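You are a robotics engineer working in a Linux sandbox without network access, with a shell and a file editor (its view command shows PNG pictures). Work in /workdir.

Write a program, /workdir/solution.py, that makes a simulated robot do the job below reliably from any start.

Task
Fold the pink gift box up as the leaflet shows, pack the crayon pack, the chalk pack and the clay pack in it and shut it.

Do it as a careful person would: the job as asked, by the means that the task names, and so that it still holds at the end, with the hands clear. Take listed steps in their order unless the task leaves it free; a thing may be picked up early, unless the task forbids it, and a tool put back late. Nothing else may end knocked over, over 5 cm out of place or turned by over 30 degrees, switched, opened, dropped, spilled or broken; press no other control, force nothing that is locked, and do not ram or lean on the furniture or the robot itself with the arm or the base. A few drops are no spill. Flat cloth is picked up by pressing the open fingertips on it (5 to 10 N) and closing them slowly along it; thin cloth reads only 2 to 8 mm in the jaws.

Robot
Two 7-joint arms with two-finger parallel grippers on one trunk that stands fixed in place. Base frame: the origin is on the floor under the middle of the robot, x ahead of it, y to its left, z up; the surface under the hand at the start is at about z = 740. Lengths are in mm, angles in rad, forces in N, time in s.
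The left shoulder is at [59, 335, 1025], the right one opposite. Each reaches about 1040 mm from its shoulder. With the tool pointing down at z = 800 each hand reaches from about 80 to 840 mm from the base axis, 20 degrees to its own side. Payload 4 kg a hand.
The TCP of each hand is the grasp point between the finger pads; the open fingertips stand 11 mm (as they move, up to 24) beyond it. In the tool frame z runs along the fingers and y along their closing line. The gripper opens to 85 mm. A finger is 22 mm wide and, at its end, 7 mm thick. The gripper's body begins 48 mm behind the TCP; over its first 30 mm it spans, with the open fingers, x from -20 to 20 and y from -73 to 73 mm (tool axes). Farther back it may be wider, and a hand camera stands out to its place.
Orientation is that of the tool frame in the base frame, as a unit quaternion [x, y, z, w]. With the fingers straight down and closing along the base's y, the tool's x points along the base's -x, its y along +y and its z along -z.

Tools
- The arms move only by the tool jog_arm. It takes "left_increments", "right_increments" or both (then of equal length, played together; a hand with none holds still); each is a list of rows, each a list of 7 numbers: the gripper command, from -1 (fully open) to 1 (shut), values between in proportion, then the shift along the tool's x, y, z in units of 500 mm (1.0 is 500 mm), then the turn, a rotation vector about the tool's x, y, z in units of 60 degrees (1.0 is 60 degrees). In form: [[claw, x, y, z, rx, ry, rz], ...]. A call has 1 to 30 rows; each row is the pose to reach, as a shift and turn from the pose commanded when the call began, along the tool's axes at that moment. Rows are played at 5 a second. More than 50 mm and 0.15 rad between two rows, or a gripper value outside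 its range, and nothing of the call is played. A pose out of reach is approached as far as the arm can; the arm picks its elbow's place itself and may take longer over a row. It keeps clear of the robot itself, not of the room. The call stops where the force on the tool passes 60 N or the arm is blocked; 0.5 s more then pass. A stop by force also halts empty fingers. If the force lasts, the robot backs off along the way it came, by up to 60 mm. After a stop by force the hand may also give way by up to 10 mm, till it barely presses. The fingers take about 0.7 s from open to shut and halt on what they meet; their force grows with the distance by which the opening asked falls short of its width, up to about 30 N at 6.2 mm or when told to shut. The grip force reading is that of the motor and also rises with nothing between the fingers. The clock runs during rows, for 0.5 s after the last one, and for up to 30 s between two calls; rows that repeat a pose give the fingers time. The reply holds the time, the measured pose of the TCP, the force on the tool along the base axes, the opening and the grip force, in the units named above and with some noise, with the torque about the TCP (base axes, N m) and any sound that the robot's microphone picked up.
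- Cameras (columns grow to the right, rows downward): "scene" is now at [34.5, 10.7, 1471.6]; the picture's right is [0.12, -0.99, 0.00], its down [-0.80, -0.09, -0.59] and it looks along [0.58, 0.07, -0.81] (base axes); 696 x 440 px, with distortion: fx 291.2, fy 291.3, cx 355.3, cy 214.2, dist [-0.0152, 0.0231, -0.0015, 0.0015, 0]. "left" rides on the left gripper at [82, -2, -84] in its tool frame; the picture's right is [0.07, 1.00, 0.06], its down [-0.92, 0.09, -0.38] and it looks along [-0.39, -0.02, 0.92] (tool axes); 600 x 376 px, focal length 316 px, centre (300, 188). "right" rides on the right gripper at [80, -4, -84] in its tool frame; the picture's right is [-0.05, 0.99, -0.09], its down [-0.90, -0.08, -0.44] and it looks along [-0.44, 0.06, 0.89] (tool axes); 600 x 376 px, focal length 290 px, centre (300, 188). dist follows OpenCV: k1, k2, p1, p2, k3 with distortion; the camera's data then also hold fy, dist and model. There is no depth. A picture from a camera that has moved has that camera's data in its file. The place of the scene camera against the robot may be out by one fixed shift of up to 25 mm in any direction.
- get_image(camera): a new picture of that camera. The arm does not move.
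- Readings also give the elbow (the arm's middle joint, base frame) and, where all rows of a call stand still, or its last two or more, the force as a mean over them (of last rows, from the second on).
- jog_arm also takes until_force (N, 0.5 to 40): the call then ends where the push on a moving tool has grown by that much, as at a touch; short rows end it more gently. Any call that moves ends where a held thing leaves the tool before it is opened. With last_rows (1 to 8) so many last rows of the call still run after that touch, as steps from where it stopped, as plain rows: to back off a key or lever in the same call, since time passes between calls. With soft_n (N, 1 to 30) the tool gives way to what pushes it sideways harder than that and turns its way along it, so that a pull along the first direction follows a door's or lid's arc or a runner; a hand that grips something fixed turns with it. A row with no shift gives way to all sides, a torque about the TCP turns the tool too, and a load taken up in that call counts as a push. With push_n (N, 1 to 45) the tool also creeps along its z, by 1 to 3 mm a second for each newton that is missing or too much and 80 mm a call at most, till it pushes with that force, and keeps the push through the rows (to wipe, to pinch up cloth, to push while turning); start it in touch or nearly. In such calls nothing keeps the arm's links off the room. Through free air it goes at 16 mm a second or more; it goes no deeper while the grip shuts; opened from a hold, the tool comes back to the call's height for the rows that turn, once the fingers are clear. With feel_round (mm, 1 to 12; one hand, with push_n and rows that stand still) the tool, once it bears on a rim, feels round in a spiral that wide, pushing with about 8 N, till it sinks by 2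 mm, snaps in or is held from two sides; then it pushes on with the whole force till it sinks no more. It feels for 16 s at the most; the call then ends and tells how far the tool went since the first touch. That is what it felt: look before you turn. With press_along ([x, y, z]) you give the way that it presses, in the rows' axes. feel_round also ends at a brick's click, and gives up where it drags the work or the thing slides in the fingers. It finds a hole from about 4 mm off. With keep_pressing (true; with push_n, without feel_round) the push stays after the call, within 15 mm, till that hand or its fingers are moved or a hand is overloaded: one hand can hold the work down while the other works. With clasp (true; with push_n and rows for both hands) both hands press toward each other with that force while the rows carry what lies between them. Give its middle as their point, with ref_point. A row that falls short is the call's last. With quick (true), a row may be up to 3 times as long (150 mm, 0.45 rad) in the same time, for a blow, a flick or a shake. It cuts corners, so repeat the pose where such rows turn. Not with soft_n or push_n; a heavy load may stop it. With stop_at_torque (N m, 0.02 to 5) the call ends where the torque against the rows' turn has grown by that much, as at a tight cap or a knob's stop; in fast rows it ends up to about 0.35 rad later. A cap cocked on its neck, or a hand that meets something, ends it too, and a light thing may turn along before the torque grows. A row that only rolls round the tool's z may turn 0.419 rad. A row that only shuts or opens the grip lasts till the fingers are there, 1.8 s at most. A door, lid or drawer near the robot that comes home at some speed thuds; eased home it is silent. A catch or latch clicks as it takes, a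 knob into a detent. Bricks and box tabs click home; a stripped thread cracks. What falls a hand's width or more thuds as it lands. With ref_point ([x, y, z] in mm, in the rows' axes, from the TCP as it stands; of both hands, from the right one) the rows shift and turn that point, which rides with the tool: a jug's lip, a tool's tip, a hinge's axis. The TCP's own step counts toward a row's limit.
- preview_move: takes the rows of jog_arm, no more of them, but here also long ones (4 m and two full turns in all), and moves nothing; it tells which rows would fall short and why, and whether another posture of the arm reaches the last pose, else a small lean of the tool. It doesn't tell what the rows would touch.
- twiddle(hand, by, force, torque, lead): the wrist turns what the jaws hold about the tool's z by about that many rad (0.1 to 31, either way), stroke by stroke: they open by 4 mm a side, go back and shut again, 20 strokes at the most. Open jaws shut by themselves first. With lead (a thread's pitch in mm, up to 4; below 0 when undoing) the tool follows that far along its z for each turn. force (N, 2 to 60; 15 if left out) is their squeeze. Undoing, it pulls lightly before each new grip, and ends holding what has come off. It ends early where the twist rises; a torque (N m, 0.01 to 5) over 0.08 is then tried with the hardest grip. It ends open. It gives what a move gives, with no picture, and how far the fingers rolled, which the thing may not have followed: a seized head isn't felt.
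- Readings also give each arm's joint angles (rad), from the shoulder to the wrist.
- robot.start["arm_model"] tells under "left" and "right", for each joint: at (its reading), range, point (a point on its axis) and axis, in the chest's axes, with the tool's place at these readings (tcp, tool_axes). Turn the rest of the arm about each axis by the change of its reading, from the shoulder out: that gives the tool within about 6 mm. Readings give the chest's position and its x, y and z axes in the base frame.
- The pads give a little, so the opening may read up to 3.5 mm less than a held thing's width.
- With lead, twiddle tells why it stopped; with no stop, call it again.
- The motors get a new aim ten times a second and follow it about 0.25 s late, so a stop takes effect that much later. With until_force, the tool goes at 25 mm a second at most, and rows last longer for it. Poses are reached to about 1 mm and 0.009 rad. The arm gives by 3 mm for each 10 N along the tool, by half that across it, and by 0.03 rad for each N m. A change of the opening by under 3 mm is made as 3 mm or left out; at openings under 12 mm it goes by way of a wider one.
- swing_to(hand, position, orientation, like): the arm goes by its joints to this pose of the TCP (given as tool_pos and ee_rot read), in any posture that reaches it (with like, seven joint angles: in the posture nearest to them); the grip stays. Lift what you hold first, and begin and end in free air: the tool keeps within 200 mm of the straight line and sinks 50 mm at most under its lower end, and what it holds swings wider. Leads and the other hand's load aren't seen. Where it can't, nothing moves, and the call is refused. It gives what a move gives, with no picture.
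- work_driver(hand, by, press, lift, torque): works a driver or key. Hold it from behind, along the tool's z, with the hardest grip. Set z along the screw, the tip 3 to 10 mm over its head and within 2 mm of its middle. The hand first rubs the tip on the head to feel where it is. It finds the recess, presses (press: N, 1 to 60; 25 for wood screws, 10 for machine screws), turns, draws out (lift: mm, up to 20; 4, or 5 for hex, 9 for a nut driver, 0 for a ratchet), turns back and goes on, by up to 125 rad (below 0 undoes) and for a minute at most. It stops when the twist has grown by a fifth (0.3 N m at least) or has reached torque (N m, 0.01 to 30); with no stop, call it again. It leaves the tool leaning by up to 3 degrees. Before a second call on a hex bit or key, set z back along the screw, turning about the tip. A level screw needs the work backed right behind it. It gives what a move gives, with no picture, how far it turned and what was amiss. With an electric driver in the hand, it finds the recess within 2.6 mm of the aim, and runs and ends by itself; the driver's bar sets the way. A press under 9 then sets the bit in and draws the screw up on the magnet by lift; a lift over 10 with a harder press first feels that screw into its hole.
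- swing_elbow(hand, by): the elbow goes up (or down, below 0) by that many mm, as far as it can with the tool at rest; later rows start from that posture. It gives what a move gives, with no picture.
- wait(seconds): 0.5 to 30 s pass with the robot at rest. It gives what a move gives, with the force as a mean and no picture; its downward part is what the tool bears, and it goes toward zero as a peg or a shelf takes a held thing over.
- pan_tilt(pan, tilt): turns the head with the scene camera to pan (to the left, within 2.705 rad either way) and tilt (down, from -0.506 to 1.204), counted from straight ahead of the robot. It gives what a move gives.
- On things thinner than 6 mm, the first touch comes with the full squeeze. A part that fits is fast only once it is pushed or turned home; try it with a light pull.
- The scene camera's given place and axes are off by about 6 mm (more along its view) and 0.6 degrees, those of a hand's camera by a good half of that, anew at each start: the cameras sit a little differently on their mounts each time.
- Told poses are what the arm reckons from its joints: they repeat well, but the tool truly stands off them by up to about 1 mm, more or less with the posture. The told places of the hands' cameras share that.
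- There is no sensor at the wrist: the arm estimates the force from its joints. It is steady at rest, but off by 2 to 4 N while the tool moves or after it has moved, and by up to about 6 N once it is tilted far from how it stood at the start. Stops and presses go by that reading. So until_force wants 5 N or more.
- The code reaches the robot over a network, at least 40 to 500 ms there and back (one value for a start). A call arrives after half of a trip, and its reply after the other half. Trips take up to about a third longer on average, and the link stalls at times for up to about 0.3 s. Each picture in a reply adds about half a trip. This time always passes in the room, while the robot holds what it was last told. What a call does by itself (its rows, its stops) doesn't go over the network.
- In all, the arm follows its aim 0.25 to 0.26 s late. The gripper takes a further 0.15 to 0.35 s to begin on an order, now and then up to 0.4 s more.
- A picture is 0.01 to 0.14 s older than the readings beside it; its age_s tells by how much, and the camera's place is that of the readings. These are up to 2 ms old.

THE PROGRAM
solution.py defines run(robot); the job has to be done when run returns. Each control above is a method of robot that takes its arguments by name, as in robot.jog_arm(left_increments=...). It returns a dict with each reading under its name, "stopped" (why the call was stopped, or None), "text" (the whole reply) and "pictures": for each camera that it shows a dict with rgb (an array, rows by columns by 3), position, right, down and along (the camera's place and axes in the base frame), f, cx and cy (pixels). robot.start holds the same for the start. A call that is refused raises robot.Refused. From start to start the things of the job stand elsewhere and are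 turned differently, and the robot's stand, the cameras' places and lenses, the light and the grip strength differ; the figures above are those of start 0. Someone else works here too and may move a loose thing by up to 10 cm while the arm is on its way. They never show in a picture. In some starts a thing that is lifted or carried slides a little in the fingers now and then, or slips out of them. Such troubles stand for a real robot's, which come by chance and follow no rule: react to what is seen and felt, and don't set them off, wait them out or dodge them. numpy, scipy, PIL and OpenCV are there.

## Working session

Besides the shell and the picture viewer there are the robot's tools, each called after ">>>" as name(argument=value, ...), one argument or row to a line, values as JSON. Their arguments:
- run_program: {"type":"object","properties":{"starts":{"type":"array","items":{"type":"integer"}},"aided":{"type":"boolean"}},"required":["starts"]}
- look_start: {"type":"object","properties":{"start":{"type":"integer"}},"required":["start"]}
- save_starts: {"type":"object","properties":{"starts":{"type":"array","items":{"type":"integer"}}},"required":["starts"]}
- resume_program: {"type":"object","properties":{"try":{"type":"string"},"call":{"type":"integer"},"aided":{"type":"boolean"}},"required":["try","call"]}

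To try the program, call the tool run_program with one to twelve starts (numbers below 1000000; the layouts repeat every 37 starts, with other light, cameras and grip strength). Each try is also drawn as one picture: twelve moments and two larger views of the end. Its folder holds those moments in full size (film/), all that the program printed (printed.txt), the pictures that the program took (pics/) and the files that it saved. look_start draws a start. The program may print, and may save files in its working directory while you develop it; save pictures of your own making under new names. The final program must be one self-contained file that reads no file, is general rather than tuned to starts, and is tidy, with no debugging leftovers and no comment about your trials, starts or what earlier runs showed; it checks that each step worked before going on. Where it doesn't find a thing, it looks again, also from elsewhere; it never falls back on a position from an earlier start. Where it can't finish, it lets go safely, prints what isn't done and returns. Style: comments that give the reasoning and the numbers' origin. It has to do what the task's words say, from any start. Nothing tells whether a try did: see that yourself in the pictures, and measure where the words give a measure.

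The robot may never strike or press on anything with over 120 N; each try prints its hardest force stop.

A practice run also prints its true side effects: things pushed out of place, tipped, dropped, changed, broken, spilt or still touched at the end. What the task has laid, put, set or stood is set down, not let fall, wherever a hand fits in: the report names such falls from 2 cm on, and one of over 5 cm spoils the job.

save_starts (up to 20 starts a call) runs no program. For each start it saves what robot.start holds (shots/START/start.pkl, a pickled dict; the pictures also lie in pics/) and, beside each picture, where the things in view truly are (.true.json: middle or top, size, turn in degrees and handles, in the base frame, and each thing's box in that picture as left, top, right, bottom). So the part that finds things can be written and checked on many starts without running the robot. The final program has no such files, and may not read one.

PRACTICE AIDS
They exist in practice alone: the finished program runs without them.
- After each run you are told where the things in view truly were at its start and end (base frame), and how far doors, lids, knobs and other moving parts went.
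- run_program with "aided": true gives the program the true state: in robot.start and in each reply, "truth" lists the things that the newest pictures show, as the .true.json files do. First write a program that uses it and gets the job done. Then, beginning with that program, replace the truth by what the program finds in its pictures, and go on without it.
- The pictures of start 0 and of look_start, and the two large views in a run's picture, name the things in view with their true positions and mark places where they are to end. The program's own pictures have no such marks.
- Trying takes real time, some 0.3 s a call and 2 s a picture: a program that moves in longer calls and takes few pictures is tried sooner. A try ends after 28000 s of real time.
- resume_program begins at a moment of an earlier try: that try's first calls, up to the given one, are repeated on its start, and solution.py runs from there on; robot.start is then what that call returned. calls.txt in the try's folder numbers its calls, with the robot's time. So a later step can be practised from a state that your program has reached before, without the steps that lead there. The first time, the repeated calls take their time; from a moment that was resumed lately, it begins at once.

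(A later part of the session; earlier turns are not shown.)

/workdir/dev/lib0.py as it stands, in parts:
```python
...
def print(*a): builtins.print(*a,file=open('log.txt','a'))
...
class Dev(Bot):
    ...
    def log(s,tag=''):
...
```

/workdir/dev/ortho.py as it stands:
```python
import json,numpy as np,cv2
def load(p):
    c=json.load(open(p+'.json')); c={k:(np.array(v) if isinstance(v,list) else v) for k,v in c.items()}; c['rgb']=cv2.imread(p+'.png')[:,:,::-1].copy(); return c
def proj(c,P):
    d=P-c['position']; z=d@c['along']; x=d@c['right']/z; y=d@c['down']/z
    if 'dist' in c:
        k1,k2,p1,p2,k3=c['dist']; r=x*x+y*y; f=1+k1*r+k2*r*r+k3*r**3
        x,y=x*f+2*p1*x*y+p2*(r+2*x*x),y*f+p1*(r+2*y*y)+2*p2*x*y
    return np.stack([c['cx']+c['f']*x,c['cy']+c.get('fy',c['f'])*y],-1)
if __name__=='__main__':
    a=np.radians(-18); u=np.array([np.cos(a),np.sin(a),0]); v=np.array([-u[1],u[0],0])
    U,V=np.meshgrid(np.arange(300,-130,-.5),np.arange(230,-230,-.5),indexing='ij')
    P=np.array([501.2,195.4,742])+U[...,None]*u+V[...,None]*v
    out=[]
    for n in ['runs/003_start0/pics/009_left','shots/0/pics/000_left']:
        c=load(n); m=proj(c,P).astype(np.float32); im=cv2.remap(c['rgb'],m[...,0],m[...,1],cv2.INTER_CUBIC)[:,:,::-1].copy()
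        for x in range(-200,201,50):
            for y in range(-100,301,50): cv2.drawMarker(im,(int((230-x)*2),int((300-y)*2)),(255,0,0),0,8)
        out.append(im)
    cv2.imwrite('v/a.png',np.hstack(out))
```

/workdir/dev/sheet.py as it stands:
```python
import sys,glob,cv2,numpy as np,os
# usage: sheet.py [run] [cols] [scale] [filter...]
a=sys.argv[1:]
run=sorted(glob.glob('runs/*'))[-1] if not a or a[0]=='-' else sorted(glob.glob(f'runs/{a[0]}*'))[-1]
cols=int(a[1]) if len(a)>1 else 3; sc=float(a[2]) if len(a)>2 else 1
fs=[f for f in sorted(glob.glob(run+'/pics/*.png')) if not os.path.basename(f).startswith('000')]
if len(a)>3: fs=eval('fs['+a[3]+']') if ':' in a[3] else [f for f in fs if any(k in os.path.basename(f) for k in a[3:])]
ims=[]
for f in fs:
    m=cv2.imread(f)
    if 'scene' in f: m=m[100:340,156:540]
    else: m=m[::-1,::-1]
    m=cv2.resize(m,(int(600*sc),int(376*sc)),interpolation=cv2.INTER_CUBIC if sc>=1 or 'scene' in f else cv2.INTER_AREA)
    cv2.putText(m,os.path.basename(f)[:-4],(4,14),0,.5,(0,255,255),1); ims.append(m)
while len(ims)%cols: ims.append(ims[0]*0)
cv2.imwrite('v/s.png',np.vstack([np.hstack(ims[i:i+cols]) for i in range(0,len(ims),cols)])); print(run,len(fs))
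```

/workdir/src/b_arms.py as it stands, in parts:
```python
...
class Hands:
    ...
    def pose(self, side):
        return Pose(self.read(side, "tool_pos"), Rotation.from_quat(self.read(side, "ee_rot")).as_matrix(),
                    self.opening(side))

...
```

View /workdir/v/a.png

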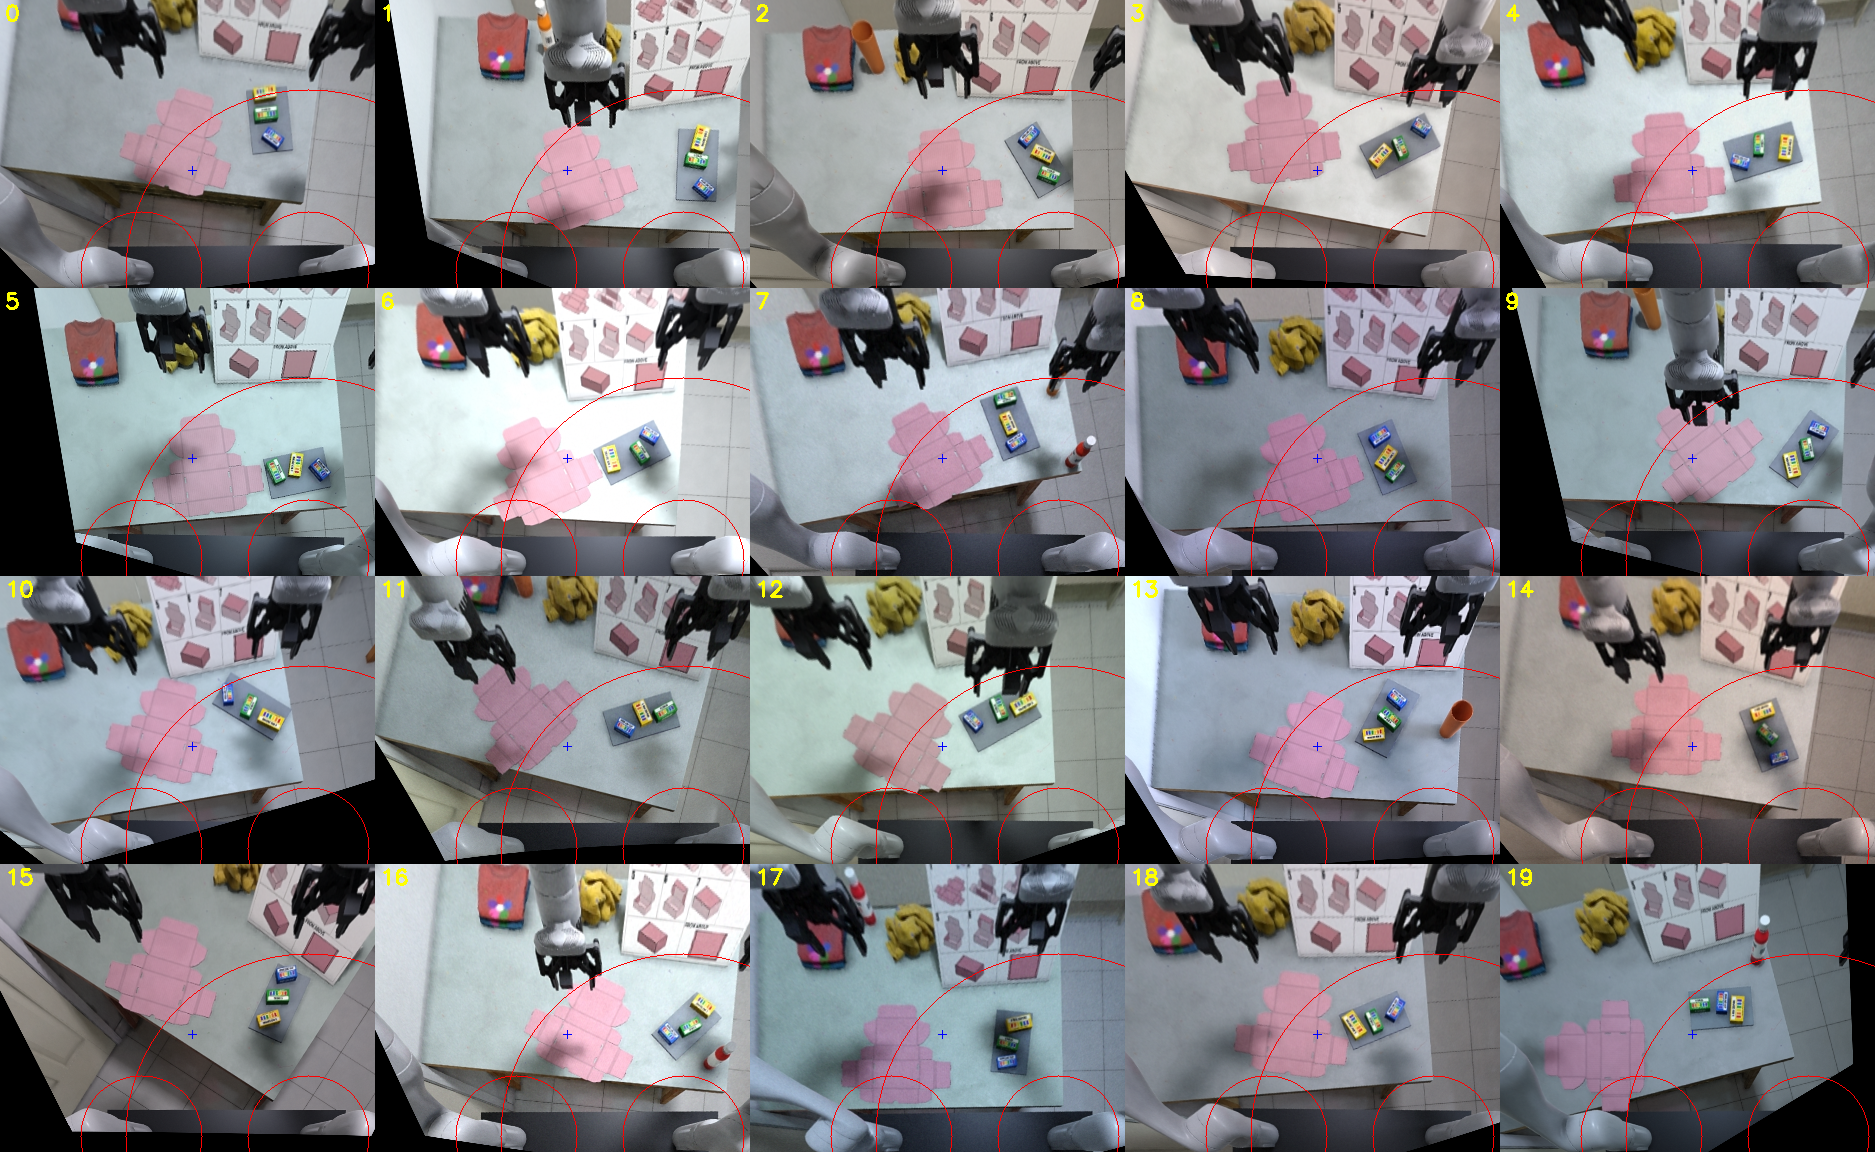

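```bash
cd /workdir && python3 - <<'E'
import json,pickle,numpy as np
for s in range(37):
    d=json.load(open(f'shots/{s}/pics/000_scene.true.json'))['things']
    st=pickle.load(open(f'shots/{s}/start.pkl','rb'))
    o=[(t['name'].split()[-1],int(t['centre'][0]),int(t['centre'][1])) for t in d if not t['name'].startswith('pink') and not t['name'].endswith('pack') and t['centre'][0]<830]
    print(s,np.round(st['left_tool_pos']).astype(int),np.round(st['right_tool_pos']).astype(int),np.round(st['head pan, tilt'],2),o)
print(st['arm_model']['left']['range']); print(st.keys()); print({k:(v if k!='rgb' else v.shape) for k,v in st['pictures']['scene'].items()})
E
ls runs/052_start30/pics | head -20; ls -la --time-style=full-iso runs/ | tail -14
```

```text
0 [ 507  197 1047] [ 487 -239 1054] [0.12 0.94] []
1 [ 376   15 1057] [ 578 -520  970] [-0.38  1.07] [('board', 489, -376), ('leaflet', 828, -298)]
2 [ 452   86 1049] [ 535 -328  990] [0.25 1.11] [('board', 507, -226)]
3 [ 428  170 1085] [ 504 -204  985] [-0.06  0.96] [('board', 559, -194)]
4 [ 490  238 1068] [ 449 -100 1037] [-0.08  1.06] [('board', 518, -146)]
5 [ 532  109 1003] [ 501 -377 1047] [-0.27  1.09] [('board', 414, -276)]
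6 [ 499  216 1029] [ 508 -194 1038] [0.07 1.08] [('board', 492, -134)]
7 [ 430  162 1074] [ 528 -265  978] [0.15 0.99] [('bottle', 454, -398), ('board', 604, -152), ('bottle', 741, -320)]
8 [ 476  262 1038] [ 493 -228  990] [-0.02  1.06] [('board', 452, -143), ('leaflet', 795, -131)]
9 [ 375   32 1018] [ 507 -390  975] [-0.26  1.04] [('board', 489, -308)]
10 [ 466  280 1045] [ 534 -102 1023] [0.27 0.83] [('board', 618, -96)]
11 [478 260 994] [ 500 -212 1027] [0.06 0.97] [('board', 564, -166)]
12 [ 452  302 1048] [ 375  -36 1070] [0.32 1.  ] []
13 [ 499  217 1044] [ 512 -183 1025] [0.06 1.02] [('board', 569, -147), ('cup', 519, -380)]
14 [497 220 976] [ 520 -159  980] [0.1  1.03] [('board', 490, -175)]
15 [ 489  239 1057] [ 503 -205 1050] [-0.01  0.99] [('board', 580, -208)]
16 [456  59 975] [ 475 -410 1005] [-0.13  1.03] [('bottle', 349, -432), ('board', 496, -342)]
17 [ 461  290 1064] [ 529 -123  993] [0.24 1.1 ] [('board', 438, -150), ('leaflet', 763, -86)]
18 [496 303 989] [ 439 -136 1047] [0.27 1.03] []
19 [ 464  592 1022] [ 499 -335  983] [0.55 1.  ] [('bottle', 753, -127)]
20 [ 488  239 1000] [ 518 -164 1006] [0.17 0.96] [('board', 635, -132)]
21 [ 494  226 1045] [ 430 -163 1057] [0.24 1.11] [('board', 533, -137)]
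22 [ 474  265 1040] [ 521 -152 1010] [0.14 1.08] [('board', 491, -152)]
23 [516 174 981] [ 553 -296  984] [0.   1.08] [('board', 484, -300), ('leaflet', 770, -199)]
24 [ 473  268 1024] [ 515 -172  993] [0.1  0.92] [('board', 538, -160)]
25 [493 230 988] [ 497 -220 1065] [0.32 0.8 ] [('bottle', 527, -223)]
26 [ 474  265 1058] [ 513 -180 1020] [0.32 0.92] [('cup', 645, -200), ('board', 433, -154)]
27 [ 477  260 1066] [ 484 -247 1041] [-0.17  1.2 ] [('bottle', 635, -310), ('board', 477, -151)]
28 [ 526  138 1022] [ 489 -236  988] [-0.32  0.88] [('board', 576, -267), ('bottle', 366, -420)]
29 [ 489  238 1045] [ 496 -221  979] [0.01 1.05] [('board', 415, -232), ('leaflet', 763, -169)]
30 [ 426  175 1063] [ 499 -215  980] [0.02 0.93] [('bottle', 447, -338), ('board', 678, -205)]
31 [ 481  253 1035] [ 444 -118 1070] [-0.    1.02] []
32 [476 261 994] [ 447 -107 1064] [0.16 1.05] []
33 [ 478  258 1084] [ 489 -237 1055] [0.29 1.  ] [('board', 485, -167)]
34 [552 297 980] [ 496 -221  993] [0.09 0.91] [('cup', 479, -350), ('bottle', 627, -396), ('board', 649, -188)]
35 [ 442  123 1074] [ 473 -267 1076] [0.03 1.1 ] [('bottle', 612, -387), ('board', 457, -232)]
36 [ 481  253 1039] [ 432 -159 1072] [0.13 1.02] [('bottle', 482, -330), ('board', 533, -163)]
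[[-3.05433, 3.05433], [-2.19911, 2.19911], [-3.05433, 3.05433], [0.03491, 2.53073], [-3.05433, 3.05433], [-2.04204, 2.04204], [-3.05433, 3.05433]]
dict_keys(['stopped', 'text', 'time_s', 'left_tool_pos', 'left_ee_rot', 'left_contact_force', 'left_wrist_torque', 'left_opening', 'left_grasp_force', 'left_joint angles', 'left_elbow', 'right_tool_pos', 'right_ee_rot', 'right_contact_force', 'right_wrist_torque', 'right_opening', 'right_grasp_force', 'right_joint angles', 'right_elbow', 'chest position', 'chest axes', 'head pan, tilt', 'pictures', 'arm_model'])
{'position': array([  27.5,   11.2, 1464.6]), 'right': array([ 0.1327, -0.9912,  0.    ]), 'down': array([-0.8468, -0.1134, -0.5197]), 'along': array([ 0.5151,  0.069 , -0.8544]), 'f': 383.8, 'cx': 363.5, 'cy': 223.7, 'fy': 383.9, 'dist': array([-0.0219, -0.0124, -0.    , -0.0012,  0.    ]), 'model': 'radial', 'age_s': 0.035, 'rgb': (440, 696, 3)}
149_right.json
149_right.png
154_right.json
154_right.png
161_right.json
161_right.png
165_right.json
165_right.png
169_right.json
169_right.png
177_right.json
177_right.png
180_right.json
180_right.png
185_right.json
185_right.png
189_right.json
189_right.png
227_right.json
227_right.png
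drwxr-xr-x  4 agent agent 4096 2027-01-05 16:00:14.438828553 +0000 044_start30
drwxr-xr-x  4 agent agent 4096 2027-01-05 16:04:09.070837128 +0000 045_start30
drwxr-xr-x  4 agent agent 4096 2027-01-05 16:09:30.498848876 +0000 046_start30
drwxr-xr-x  4 agent agent 4096 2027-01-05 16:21:35.486875374 +0000 047_start30
drwxr-xr-x  4 agent agent 4096 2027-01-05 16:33:40.666901879 +0000 048_start30
drwxr-xr-x  3 agent agent 4096 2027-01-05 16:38:39.342912795 +0000 049_start30
drwxr-xr-x  3 agent agent 4096 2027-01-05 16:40:52.130917648 +0000 050_start30
drwxr-xr-x  4 agent agent 4096 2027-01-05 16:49:49.446937287 +0000 051_start30
drwxr-xr-x  4 agent agent 4096 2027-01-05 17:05:45.446972228 +0000 052_start30
drwxr-xr-x  4 agent agent 4096 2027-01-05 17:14:13.638990802 +0000 053_start104
drwxr-xr-x  4 agent agent 4096 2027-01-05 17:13:25.722989050 +0000 053_start14
drwxr-xr-x  4 agent agent 4096 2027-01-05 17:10:57.858983646 +0000 053_start141
drwxr-xr-x  4 agent agent 4096 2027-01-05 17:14:07.322990571 +0000 053_start67
drwxr-xr-x  4 agent agent 4096 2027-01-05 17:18:39.903000534 +0000 054_start141
```

```bash
cd /workdir
python3 - <<'E'
import json,numpy as np,cv2,glob
def rect(t,gl=0,gw=0):
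    a=np.radians(t['yaw']);u=np.array([np.cos(a),np.sin(a)]);v=np.array([-u[1],u[0]]);return np.array(t['centre'][:2]),u,v,t['size'][0]/2,t['size'][1]/2
for s in range(37):
    P={}
    for f in glob.glob(f'shots/{s}/pics/*.true.json'):
        for t in json.load(open(f))['things']:
            if t['name'].endswith('pack'):P[t['name'][:2]]=t
    o=[]
    for k,t in P.items():
        c,u,v,l,w=rect(t); best=99
        for k2,t2 in P.items():
            if k2==k: continue
            c2,u2,v2,l2,w2=rect(t2)
            for g in range(0,60):
                pts=np.array([c+u*x+sg*v*(w+g) for x in range(-13,14,2) for sg in(-1,1)])-c2
                if ((abs(pts@u2)<l2)&(abs(pts@v2)<w2)).any(): best=min(best,g);break
        o.append(f"{k}:{best}({c[0]:.0f},{c[1]:.0f}) t{t['tilt']}")
    print(s,*o)
E
python3 dev/sheet.py 052 3 .8 0:6
```

```text
0 cr:35(740,-153) t0 ch:29(660,-158) t0 cl:99(570,-184) t0
1 cr:99(580,-379) t0 ch:16(496,-364) t0 cl:99(391,-394) t0
2 cr:99(518,-241) t0 ch:24(437,-263) t0 cl:19(586,-188) t0
3 cr:99(510,-117) t0 ch:14(539,-191) t0 cl:99(617,-269) t0
4 cr:59(521,-229) t0 ch:59(532,-127) t0 cl:99(467,-57) t0
5 cr:31(437,-264) t0 ch:30(411,-187) t0 cl:99(420,-357) t0
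6 cr:99(456,-51) t0 ch:38(480,-161) t0 cl:29(548,-199) t0
7 cr:99(591,-141) t0 ch:32(688,-128) t0 cl:15(519,-173) t0
8 cr:16(439,-135) t0 ch:15(389,-171) t0 cl:23(520,-111) t0
9 cr:24(416,-256) t0 ch:25(477,-313) t0 cl:27(554,-356) t0
10 cr:99(555,-167) t0 ch:31(605,-82) t0 cl:56(651,0) t0
11 cr:15(577,-165) t0 ch:99(582,-250) t0 cl:46(520,-99) t0
12 cr:99(598,-177) t0 ch:22(580,-84) t0 cl:99(532,13) t0
13 cr:99(494,-92) t0 ch:18(552,-151) t0 cl:37(630,-181) t0
14 cr:20(568,-146) t0 ch:99(482,-165) t0 cl:34(394,-209) t0
15 cr:40(509,-162) t0 ch:31(593,-196) t0 cl:42(679,-229) t0
16 cr:31(562,-398) t0 ch:99(480,-349) t0 cl:23(457,-267) t0
17 cr:99(501,-177) t0 ch:24(423,-132) t0 cl:26(353,-127) t0
18 cr:27(474,-4) t0 ch:23(488,-78) t0 cl:99(534,-157) t0
19 cr:14(547,-49) t0 ch:99(565,94) t0 cl:14(575,8) t0
20 cr:99(546,-166) t0 ch:99(635,-132) t0 cl:99(716,-96) t0
21 cr:20(531,-148) t0 ch:99(601,-102) t0 cl:43(451,-178) t0
22 cr:59(523,-232) t0 ch:18(485,-132) t0 cl:99(429,-79) t0
23 cr:26(507,-213) t0 ch:99(490,-306) t0 cl:31(456,-385) t0
24 cr:43(558,-71) t0 ch:21(550,-160) t0 cl:99(561,-240) t0
25 cr:99(867,-182) t0 ch:99(763,-197) t0 cl:99(678,-230) t0
26 cr:99(429,-237) t0 ch:16(442,-156) t0 cl:99(417,-61) t0
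27 cr:22(558,-148) t0 ch:16(486,-147) t0 cl:99(407,-161) t0
28 cr:46(564,-188) t0 ch:99(587,-272) t0 cl:24(574,-361) t0
29 cr:31(390,-155) t0 ch:24(422,-221) t0 cl:99(432,-303) t0
30 cr:31(746,-181) t0 ch:27(667,-203) t0 cl:48(593,-215) t0
31 cr:99(603,-252) t0 ch:23(604,-166) t0 cl:40(581,-74) t0
32 cr:34(413,-210) t0 ch:99(409,-116) t0 cl:25(422,-30) t0
33 cr:35(560,-148) t0 ch:99(412,-185) t0 cl:14(489,-194) t0
34 cr:34(573,-135) t0 ch:27(649,-165) t0 cl:99(695,-241) t0
35 cr:19(458,-330) t0 ch:99(443,-250) t0 cl:30(470,-160) t0
36 cr:99(613,-167) t0 ch:99(458,-138) t0 cl:14(534,-180) t0
runs/052_start30 6
```

View /workdir/v/s.png

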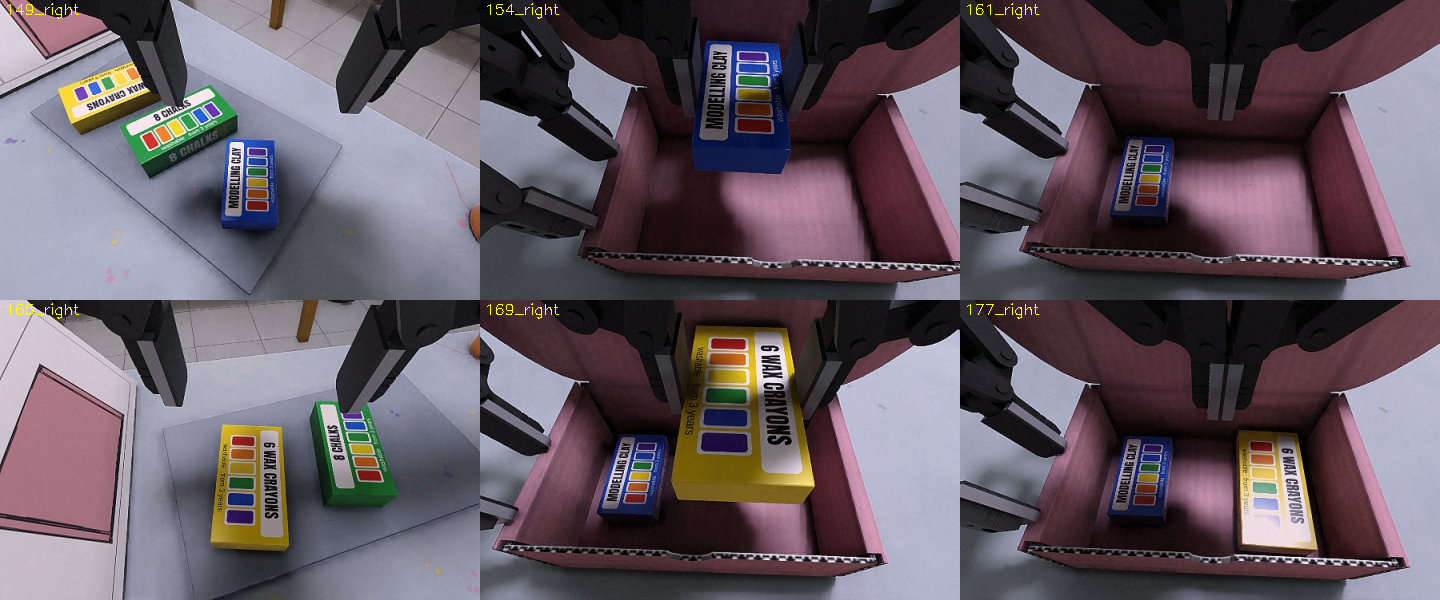

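```bash
cd /workdir && cat runs/046_start30/log.txt | cut -c1-190 | head -24; echo; cat runs/047_start30/log.txt | cut -c1-190| head -14; echo; cat runs/051_start30/log.txt | cut -c1-190 | head -28
```

```text
push 20s box[1, 1, 2] y-2 t0  |l -81,25,8 F-7,1,4 w62.4 |r 86,9,9 F-5,-7,25 w0.0 E241,1382
lift 24s box[14, 1, 35] y-2 t35 B=35 F=7 RO=2 |l -43,26,113 F-6,3,3 w62.4 |r 88,10,9 F-2,-6,25 w0.0 E215,1423
rel 27s box[4, 2, 10] y-2 t9 B=9 F=1 |l -90,24,59 F1,1,0 w60.3 |r 88,10,9 F-2,-6,24 w0.0 E224,1416
in 30s box[4, 2, 10] y-2 t8 LO=2 |l -73,25,11 F-5,-1,1 w61.5 |r 88,10,9 F-2,-6,24 w0.0 E273,1382
up 34s box[23, 2, 44] y-2 t48 B=48 F=4 |l -15,25,116 F-1,1,0 w61.2 |r 89,10,9 F-1,-6,24 w0.0 E168,1404
up 37s box[57, 2, 58] y-2 t87 B=86 |l 83,25,145 F-3,-0,0 w60.9 |r 89,10,9 F-1,-6,24 w0.0 E132,1340
book 46s box[89, 0, 50] y-3 t121 F=-9 LO=-0 RO=-1 B=121 |l 129,23,124 F4,-3,10 w3.3 |r 85,-241,49 F-2,-1,2 w0.0 E281,1231
back 60s box[0, 1, 2] y-2 t0 F=89 B=60 |l -56,25,29 F2,-1,-0 w3.3 |r 85,-241,48 F-2,-2,2 w0.0 E274,1325
let 62s box[19, 4, 2] y-3 t0 F=44 |l -57,65,87 F1,2,-3 w24.0 |r 85,-241,48 F-1,-1,3 w0.0 E291,1358
CHECK 62s box[19, 4, 2] y-3 t0  |l -57,65,87 F1,2,-3 w24.0 |r 85,-241,48 F-1,-1,3 w0.0 E291,1358
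pf 67s box[0, 0, 2] y-3 t0  |l 1,160,6 F-6,-3,41 w87.3 |r 69,-244,49 F-1,-2,1 w0.0 E306,1276
B 74s box[0, 0, 2] y-3 t0 B=99 |l 1,160,6 F-6,-3,41 w87.3 |r 61,-75,54 F3,-1,1 w0.0 E306,1276
B 77s box[0, 0, 2] y-3 t0 rbe=-2 lbe=-2 B=137 |l 1,160,6 F-6,-3,41 w87.3 |r 31,-74,38 F3,-2,9 w0.0 E306,1276
B 78s box[0, 0, 2] y-3 t0 rbe=-6 lbe=-6 B=141 |l 1,160,6 F-5,-3,41 w87.3 |r 29,-74,35 F3,-4,17 w0.0 E306,1276
B 79s box[0, 0, 2] y-3 t0 rbe=-14 lbe=-14 B=144 |l 1,160,6 F-5,-3,40 w87.3 |r 29,-73,32 F3,-4,23 w0.0 E306,1276
B 80s box[0, 0, 2] y-3 t0 rbe=-21 lbe=-21 B=147 |l 1,160,6 F-5,-3,40 w87.3 |r 29,-73,29 F2,-4,26 w0.0 E306,1276
w 91s box[0, 0, 2] y-3 t0 rbe=-27 lbe=-28 |l 1,160,6 F-6,-3,40 w87.3 |r 29,-73,28 F2,-4,26 w0.0 E306,1276
off 96s box[0, 0, 2] y-3 t0 lbe=-13 rbe=-13 |l 1,160,6 F-6,-4,42 w87.3 |r 93,-185,48 F-0,-1,1 w0.0 E306,1276
F 104s box[1, 0, 2] y-3 t0 F=97 B=88 |l 1,160,6 F-5,-4,42 w87.3 |r -62,-25,47 F-7,-1,4 w0.0 E307,1276
F 106s box[1, 0, 2] y-3 t0 F=138 lfe=-2 rfe=-3 |l 1,160,6 F-5,-4,42 w87.3 |r -33,-24,33 F-8,-3,8 w0.0 E307,1276
F 107s box[1, 0, 2] y-3 t0 F=142 lfe=-7 rfe=-7 |l 1,160,6 F-5,-4,41 w87.3 |r -31,-24,30 F-12,-7,17 w0.0 E307,1276
F 108s box[1, 0, 2] y-3 t0 F=145 lfe=-16 rfe=-16 |l 1,160,6 F-5,-4,40 w87.3 |r -29,-25,28 F-12,-7,23 w0.0 E307,1276
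F 110s box[1, 0, 2] y-3 t0 F=148 lfe=-24 rfe=-24 |l 1,160,6 F-5,-4,41 w87.3 |r -27,-24,26 F-12,-8,26 w0.0 E307,1276
w 120s box[1, 0, 2] y-3 t0 F=160 rfe=-70 lfe=-70 |l 1,160,6 F-5,-4,41 w87.3 |r -23,-24,18 F-4,-2,12 w0.0 E307,1276

push 20s box[1, 1, 2] y-2 t0  |l -81,25,8 F-7,0,4 w62.4 |r 86,9,9 F-6,-7,24 w0.0 E243,1382
lift 24s box[14, 1, 35] y-2 t35 B=35 F=7 RO=2 |l -43,26,113 F-6,3,2 w62.4 |r 89,10,9 F-4,-6,23 w0.0 E219,1424
rel 27s box[4, 2, 10] y-2 t9 B=8 F=1 |l -90,24,59 F1,1,-1 w60.3 |r 89,10,9 F-4,-6,22 w0.0 E226,1417
in 30s box[4, 2, 10] y-2 t9 LO=2 |l -73,25,12 F-6,-1,0 w61.5 |r 89,10,9 F-4,-5,22 w0.0 E274,1382
up 34s box[23, 2, 44] y-3 t48 B=48 F=4 |l -14,25,115 F-1,1,-0 w60.9 |r 89,10,9 F-4,-5,22 w0.0 E169,1405
up 37s box[57, 2, 58] y-3 t87 B=87 |l 84,24,146 F-3,-1,-0 w60.9 |r 89,10,9 F-4,-5,22 w0.0 E133,1341
book 46s box[88, 1, 50] y-2 t121 F=-8 RO=-1 LO=-0 B=120 |l 129,23,125 F3,-3,11 w3.3 |r 85,-240,49 F-1,-2,3 w0.0 E284,1232
back 60s box[0, 1, 2] y-2 t0 F=90 B=60 |l -57,25,30 F1,-0,3 w3.3 |r 85,-240,49 F-3,-2,4 w0.0 E275,1325
F 63s box[0, 2, 2] y-2 t0 F=139 lfe=-3 rfe=-4 |l -35,25,20 F-0,-0,13 w2.7 |r 85,-240,49 F-3,-2,4 w0.0 E267,1160
F 75s box[0, 1, 2] y-2 t0 F=84 lfe=-1 rfe=-1 |l -59,25,29 F1,4,11 w3.3 |r 85,-240,49 F-2,-2,4 w0.0 E289,1330
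let 76s box[0, 2, 2] y-2 t0  |l -66,65,82 F1,-0,-1 w24.0 |r 85,-240,49 F-2,-2,2 w0.0 E304,1369
CHECK 76s box[0, 2, 2] y-2 t0  |l -66,65,82 F1,-0,-1 w24.0 |r 85,-240,49 F-2,-2,2 w0.0 E304,1369
pf 82s box[0, 0, 2] y-2 t0  |l 1,160,6 F-2,-2,41 w86.7 |r 86,-242,49 F-2,-2,0 w0.0 E314,1286
B 89s box[0, 0, 2] y-2 t0 B=99 |l 1,160,6 F-3,-2,42 w87.3 |r 61,-74,53 F3,-2,2 w0.0 E314,1286

to 237s box[0, 0, 2] y-2 t0 rfe=93 F=87 rbe=94 B=88 lfe=96 |l 3,235,7 F2,0,-0 w0.0 |r -57,-39,23 F-1,-1,8 w3.3 E479,1262
tilt 239s box[-1, -3, 15] y-2 t8 RO=7 |l 3,235,8 F2,-0,0 w0.0 |r -58,-44,31 F-0,1,3 w2.7 E478,1263
flat 242s box[-1, -1, 2] y-2 t0 LI=4 LT=5 RO=1 LO=10 lbe=94 |l 2,209,8 F2,2,-2 w0.0 |r -58,-40,23 F-2,-6,10 w2.7 E464,1271
up 248s box[-1, -1, 2] y-2 t0 LI=6 LT=7 LO=84 |l 2,101,97 F0,0,-1 w0.0 |r -58,-40,23 F-2,-5,10 w2.7 E321,1387
r2 254s box[-1, -1, 2] y-2 t0 LT=78 LI=11 LO=90 |l 2,76,53 F1,1,3 w42.0 |r -58,-40,23 F-2,-5,9 w2.7 E316,1366
r3 257s box[-1, -1, 2] y-2 t0 LI=47 LT=98 lfe=91 lbe=91 |l 1,75,7 F0,0,2 w42.3 |r -58,-39,23 F-2,-4,8 w2.7 E190,1352
c12 267s box[0, -1, 5] y-2 t4 LI=108 lfe=90 LT=70 F=91 B=86 |l 1,89,7 F-0,1,1 w11.1 |r -57,-39,23 F-2,-3,7 w2.7 E199,1353
c0 269s box[0, -1, 5] y-2 t4  |l 1,90,7 F-0,3,1 w9.3 |r -57,-39,23 F-2,-2,7 w2.7 E199,1353
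open 271s box[0, -1, 2] y-2 t0 LI=101 LT=78 F=87 |l 0,90,7 F-0,-0,0 w23.7 |r -57,-39,23 F-2,-2,7 w2.7 E199,1353
press 277s box[0, -1, 2] y-2 t0 LT=94 LI=87 |l 1,89,61 F-6,0,28 w0.0 |r -57,-39,23 F-1,-2,7 w2.7 E194,1377 heard: click, click
up 278s box[0, -1, 2] y-2 t0  |l 0,90,75 F-1,-1,0 w0.0 |r -57,-39,23 F-2,-2,7 w2.7 E195,1384
CHECK 278s box[0, -1, 2] y-2 t0  |l 0,90,75 F-1,-1,0 w0.0 |r -57,-39,23 F-2,-2,7 w2.7 E195,1384
hold 282s box[0, -1, 2] y-2 t0  |l -9,90,35 F-2,1,8 w9.6 |r -57,-39,23 F-1,-2,6 w3.3 E195,1369
let 284s box[0, -1, 2] y-2 t0  |l -9,89,34 F-2,1,9 w9.6 |r -62,-80,77 F1,-1,2 w24.0 E196,1370
to 288s box[1, -1, 2] y-2 t0 B=88 |l -8,89,34 F-0,0,6 w9.6 |r 1,-236,5 F-0,-2,4 w0.0 E196,1370
tilt 290s box[0, 0, 15] y-2 t9  |l -9,95,34 F-0,1,-1 w9.6 |r 1,-236,5 F-0,-2,4 w0.0 E254,1376
flat 294s box[1, -1, 2] y-2 t0 RI=4 RT=4 RO=9 |l -9,90,34 F-3,2,5 w9.6 |r 1,-210,7 F-0,-4,1 w0.0 E195,1370
up 298s box[1, -1, 2] y-2 t0 RI=6 RT=7 RO=84 |l -9,90,34 F-4,2,8 w9.6 |r -0,-103,95 F0,-2,2 w0.0 E195,1370
r2 304s box[1, 0, 2] y-2 t0 RT=87 RI=10 RO=90 |l -9,90,34 F-2,3,5 w9.6 |r -1,-78,50 F-0,-0,4 w42.9 E195,1369
r3 306s box[1, -1, 2] y-1 t0 RI=46 RT=99 |l -9,89,34 F-3,2,4 w9.6 |r -1,-76,6 F-2,-1,8 w43.2 E195,1369
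  STOP stopped in row 13 (right hand): the held thing left the tool; the commanded pose is now the measured one
  STOP stopped in row 1 (right hand): the held thing left the tool; the commanded pose is now the measured one
c12 320s box[0, -1, 2] y-2 t0 RI=99 rfe=90 RT=80 rbe=90 |l -9,90,33 F-0,2,3 w9.6 |r -0,-90,7 F-3,1,0 w11.1 E196,1370
c0 323s box[0, -1, 2] y-2 t0  |l -10,90,33 F-2,2,4 w9.6 |r -0,-91,7 F-4,-3,2 w9.3 E196,1370
open 325s box[0, -1, 2] y-2 t0  |l -10,90,33 F-2,2,2 w9.6 |r -0,-90,7 F-3,1,0 w24.3 E200,1371
press 330s box[0, -1, 2] y-2 t0 RT=89 RI=91 |l -10,90,33 F-1,1,1 w9.6 |r -0,-89,61 F-5,-3,20 w0.0 E200,1370
up 331s box[0, -1, 2] y-2 t0  |l -10,90,33 F-3,1,3 w9.6 |r -1,-90,75 F-2,0,0 w0.0 E200,1371
CHECK 331s box[0, -1, 2] y-2 t0  |l -10,90,33 F-3,1,3 w9.6 |r -1,-90,75 F-2,0,0 w0.0 E200,1371
```

```bash
cd /workdir && python3 - <<'E'
import sys; sys.path.insert(0,'dev')
from ortho import *
for s in list(range(0,37,2)):
    t=json.load(open(f'shots/{s}/pics/000_scene.true.json'))['things'][0]
    a=np.radians(t['yaw']+90); u=np.array([np.cos(a),np.sin(a),0]); v=np.array([-u[1],u[0],0]); c0=np.array(t['centre'])
    o=''
    for cam in('scene','left'):
        c=load(f'shots/{s}/pics/000_{cam}'); im=cv2.GaussianBlur(c['rgb'].astype(np.float32),(0,0),1)
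        for pts in([(x,y) for x in range(-40,41,8) for y in range(-190,191,8)],[(x,y*k) for x in range(70,200,8) for y in range(155,190,8) for k in(1,-1)]):
            m=proj(c,np.array([c0+u*x+v*y for x,y in pts])).round().astype(int); m=m[(m>=0).all(1)&(m[:,0]<im.shape[1])&(m[:,1]<im.shape[0])]
            if len(m)<9: o+=' none';continue
            p=im[m[:,1],m[:,0]]; p=p[p.sum(1)>120]; rg=np.log((p[:,0]+8)/(p[:,1]+8)); bg=np.log((p[:,2]+8)/(p[:,1]+8))
            o+=f" | {np.median(p,0).astype(int)} rg{np.percentile(rg,[3,97]).round(2)} bg{np.median(bg):.2f}"
    print(s,o.replace('  ',' ').replace('  ',' '))
ims=[cv2.resize(cv2.imread(f'shots/{s}/pics/000_left.png')[::-1,::-1],None,fx=.6,fy=.6,interpolation=cv2.INTER_AREA) for s in (3,6,8,12,14,17,19,21,24,25,27,31,33,34,35,36)]
cv2.imwrite('v/a.png',np.vstack([np.hstack(ims[i:i+4]) for i in range(0,16,4)]))
E
```

```text
0  | [194 152 167] rg[0.19 0.24] bg0.09 | [170 175 181] rg[-0.05 0.03] bg0.03 | [197 144 166] rg[0.27 0.31] bg0.13 | [166 173 179] rg[-0.05 -0.04] bg0.03
2  | [157 114 122] rg[0.25 0.36] bg0.06 | [187 189 190] rg[-0.03 0. ] bg0.00 | [178 136 155] rg[0.24 0.36] bg0.12 | [184 194 200] rg[-0.06 -0.04] bg0.03
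4  | [204 151 168] rg[0.12 0.36] bg0.10 | [209 219 223] rg[-0.06 0.3 ] bg0.01 | [178 127 154] rg[0.3 0.39] bg0.18 | [183 186 207] rg[-0.03 -0. ] bg0.10
6  | [254 209 228] rg[0.14 0.24] bg0.08 | [222 229 228] rg[-0.08 0.01] bg-0.00 | [247 184 216] rg[0.27 0.29] bg0.15 | [241 251 254] rg[-0.06 -0.01] bg0.01
8  | [171 123 156] rg[0.22 0.33] bg0.23 | [138 130 150] rg[-0.08 0.2 ] bg0.08 | [165 122 143] rg[0.27 0.29] bg0.15 | [129 142 149] rg[-0.1 -0.08] bg0.04
10  | [199 154 179] rg[0.17 0.28] bg0.14 | [177 196 210] rg[-0.1 0.06] bg0.07 | [220 169 216] rg[0.23 0.27] bg0.23 | [192 218 245] rg[-0.13 -0.11] bg0.11
12  | [182 153 157] rg[0.11 0.2 ] bg0.02 | [195 218 212] rg[-0.12 0.13] bg-0.03 | [190 141 155] rg[0.27 0.3 ] bg0.09 | [205 211 213] rg[-0.04 -0.02] bg0.01
14  | [194 139 144] rg[0.24 0.41] bg0.05 | [190 173 167] rg[0.04 0.27] bg-0.04 | [156 120 132] rg[0.23 0.33] bg0.10 | [151 162 165] rg[-0.08 -0.06] bg0.02
16  | [243 188 208] rg[0.2 0.28] bg0.10 | [214 228 232] rg[-0.08 0.02] bg0.01 | [201 148 164] rg[0.27 0.35] bg0.09 | [168 183 179] rg[-0.09 -0.08] bg-0.02
18  | [189 142 159] rg[0.2 0.31] bg0.11 | [145 148 157] rg[-0.05 0.26] bg0.05 | [138 116 121] rg[0.15 0.22] bg0.05 | [110 131 125] rg[-0.18 -0.15] bg-0.04
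20  | [192 152 176] rg[0.14 0.29] bg0.14 | [151 169 172] rg[-0.14 0.08] bg0.00 | [184 134 142] rg[0.27 0.37] bg0.05 | [136 142 130] rg[-0.05 -0.03] bg-0.09
22  | [206 163 188] rg[0.2 0.26] bg0.14 | [160 173 184] rg[-0.08 -0.02] bg0.06 | [183 144 163] rg[0.22 0.26] bg0.12 | [143 155 165] rg[-0.09 -0.07] bg0.05
24  | [192 146 151] rg[0.2 0.27] bg0.03 | [172 187 179] rg[-0.1 0.14] bg-0.05 | [192 144 149] rg[0.24 0.28] bg0.03 | [174 184 180] rg[-0.06 -0.04] bg-0.02
26  | [201 157 170] rg[0.19 0.26] bg0.08 | [154 155 158] rg[-0.08 -0.03] bg-0.01 | [253 192 204] rg[0.22 0.27] bg0.06 | [218 218 213] rg[-0.03 -0. ] bg-0.02
28  | [193 150 166] rg[0.21 0.34] bg0.10 | [186 184 186] rg[-0.03 0.06] bg0.01 | [218 167 187] rg[0.24 0.35] bg0.10 | [208 219 222] rg[-0.06 -0.04] bg0.02
30  | [185 159 171] rg[0.1 0.16] bg0.07 | [149 174 180] rg[-0.19 -0.1 ] bg0.03 | [154 120 148] rg[0.2 0.25] bg0.20 | [117 131 151] rg[-0.12 -0.1 ] bg0.13
32  | [211 160 191] rg[0.23 0.33] bg0.16 | [207 213 241] rg[-0.04 0.02] bg0.12 | [187 156 176] rg[0.15 0.24] bg0.12 | [186 216 225] rg[-0.15 -0.14] bg0.04
34  | [170 136 162] rg[0.14 0.22] bg0.17 | [173 184 199] rg[-0.08 0.04] bg0.08 | [179 144 151] rg[0.19 0.22] bg0.04 | [187 204 195] rg[-0.09 -0.07] bg-0.05
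36  | [195 144 162] rg[0.26 0.3 ] bg0.11 | [182 197 195] rg[-0.08 -0.06] bg-0.01 | [245 191 198] rg[0.22 0.25] bg0.04 | [239 254 244] rg[-0.1 -0. ] bg-0.04
```

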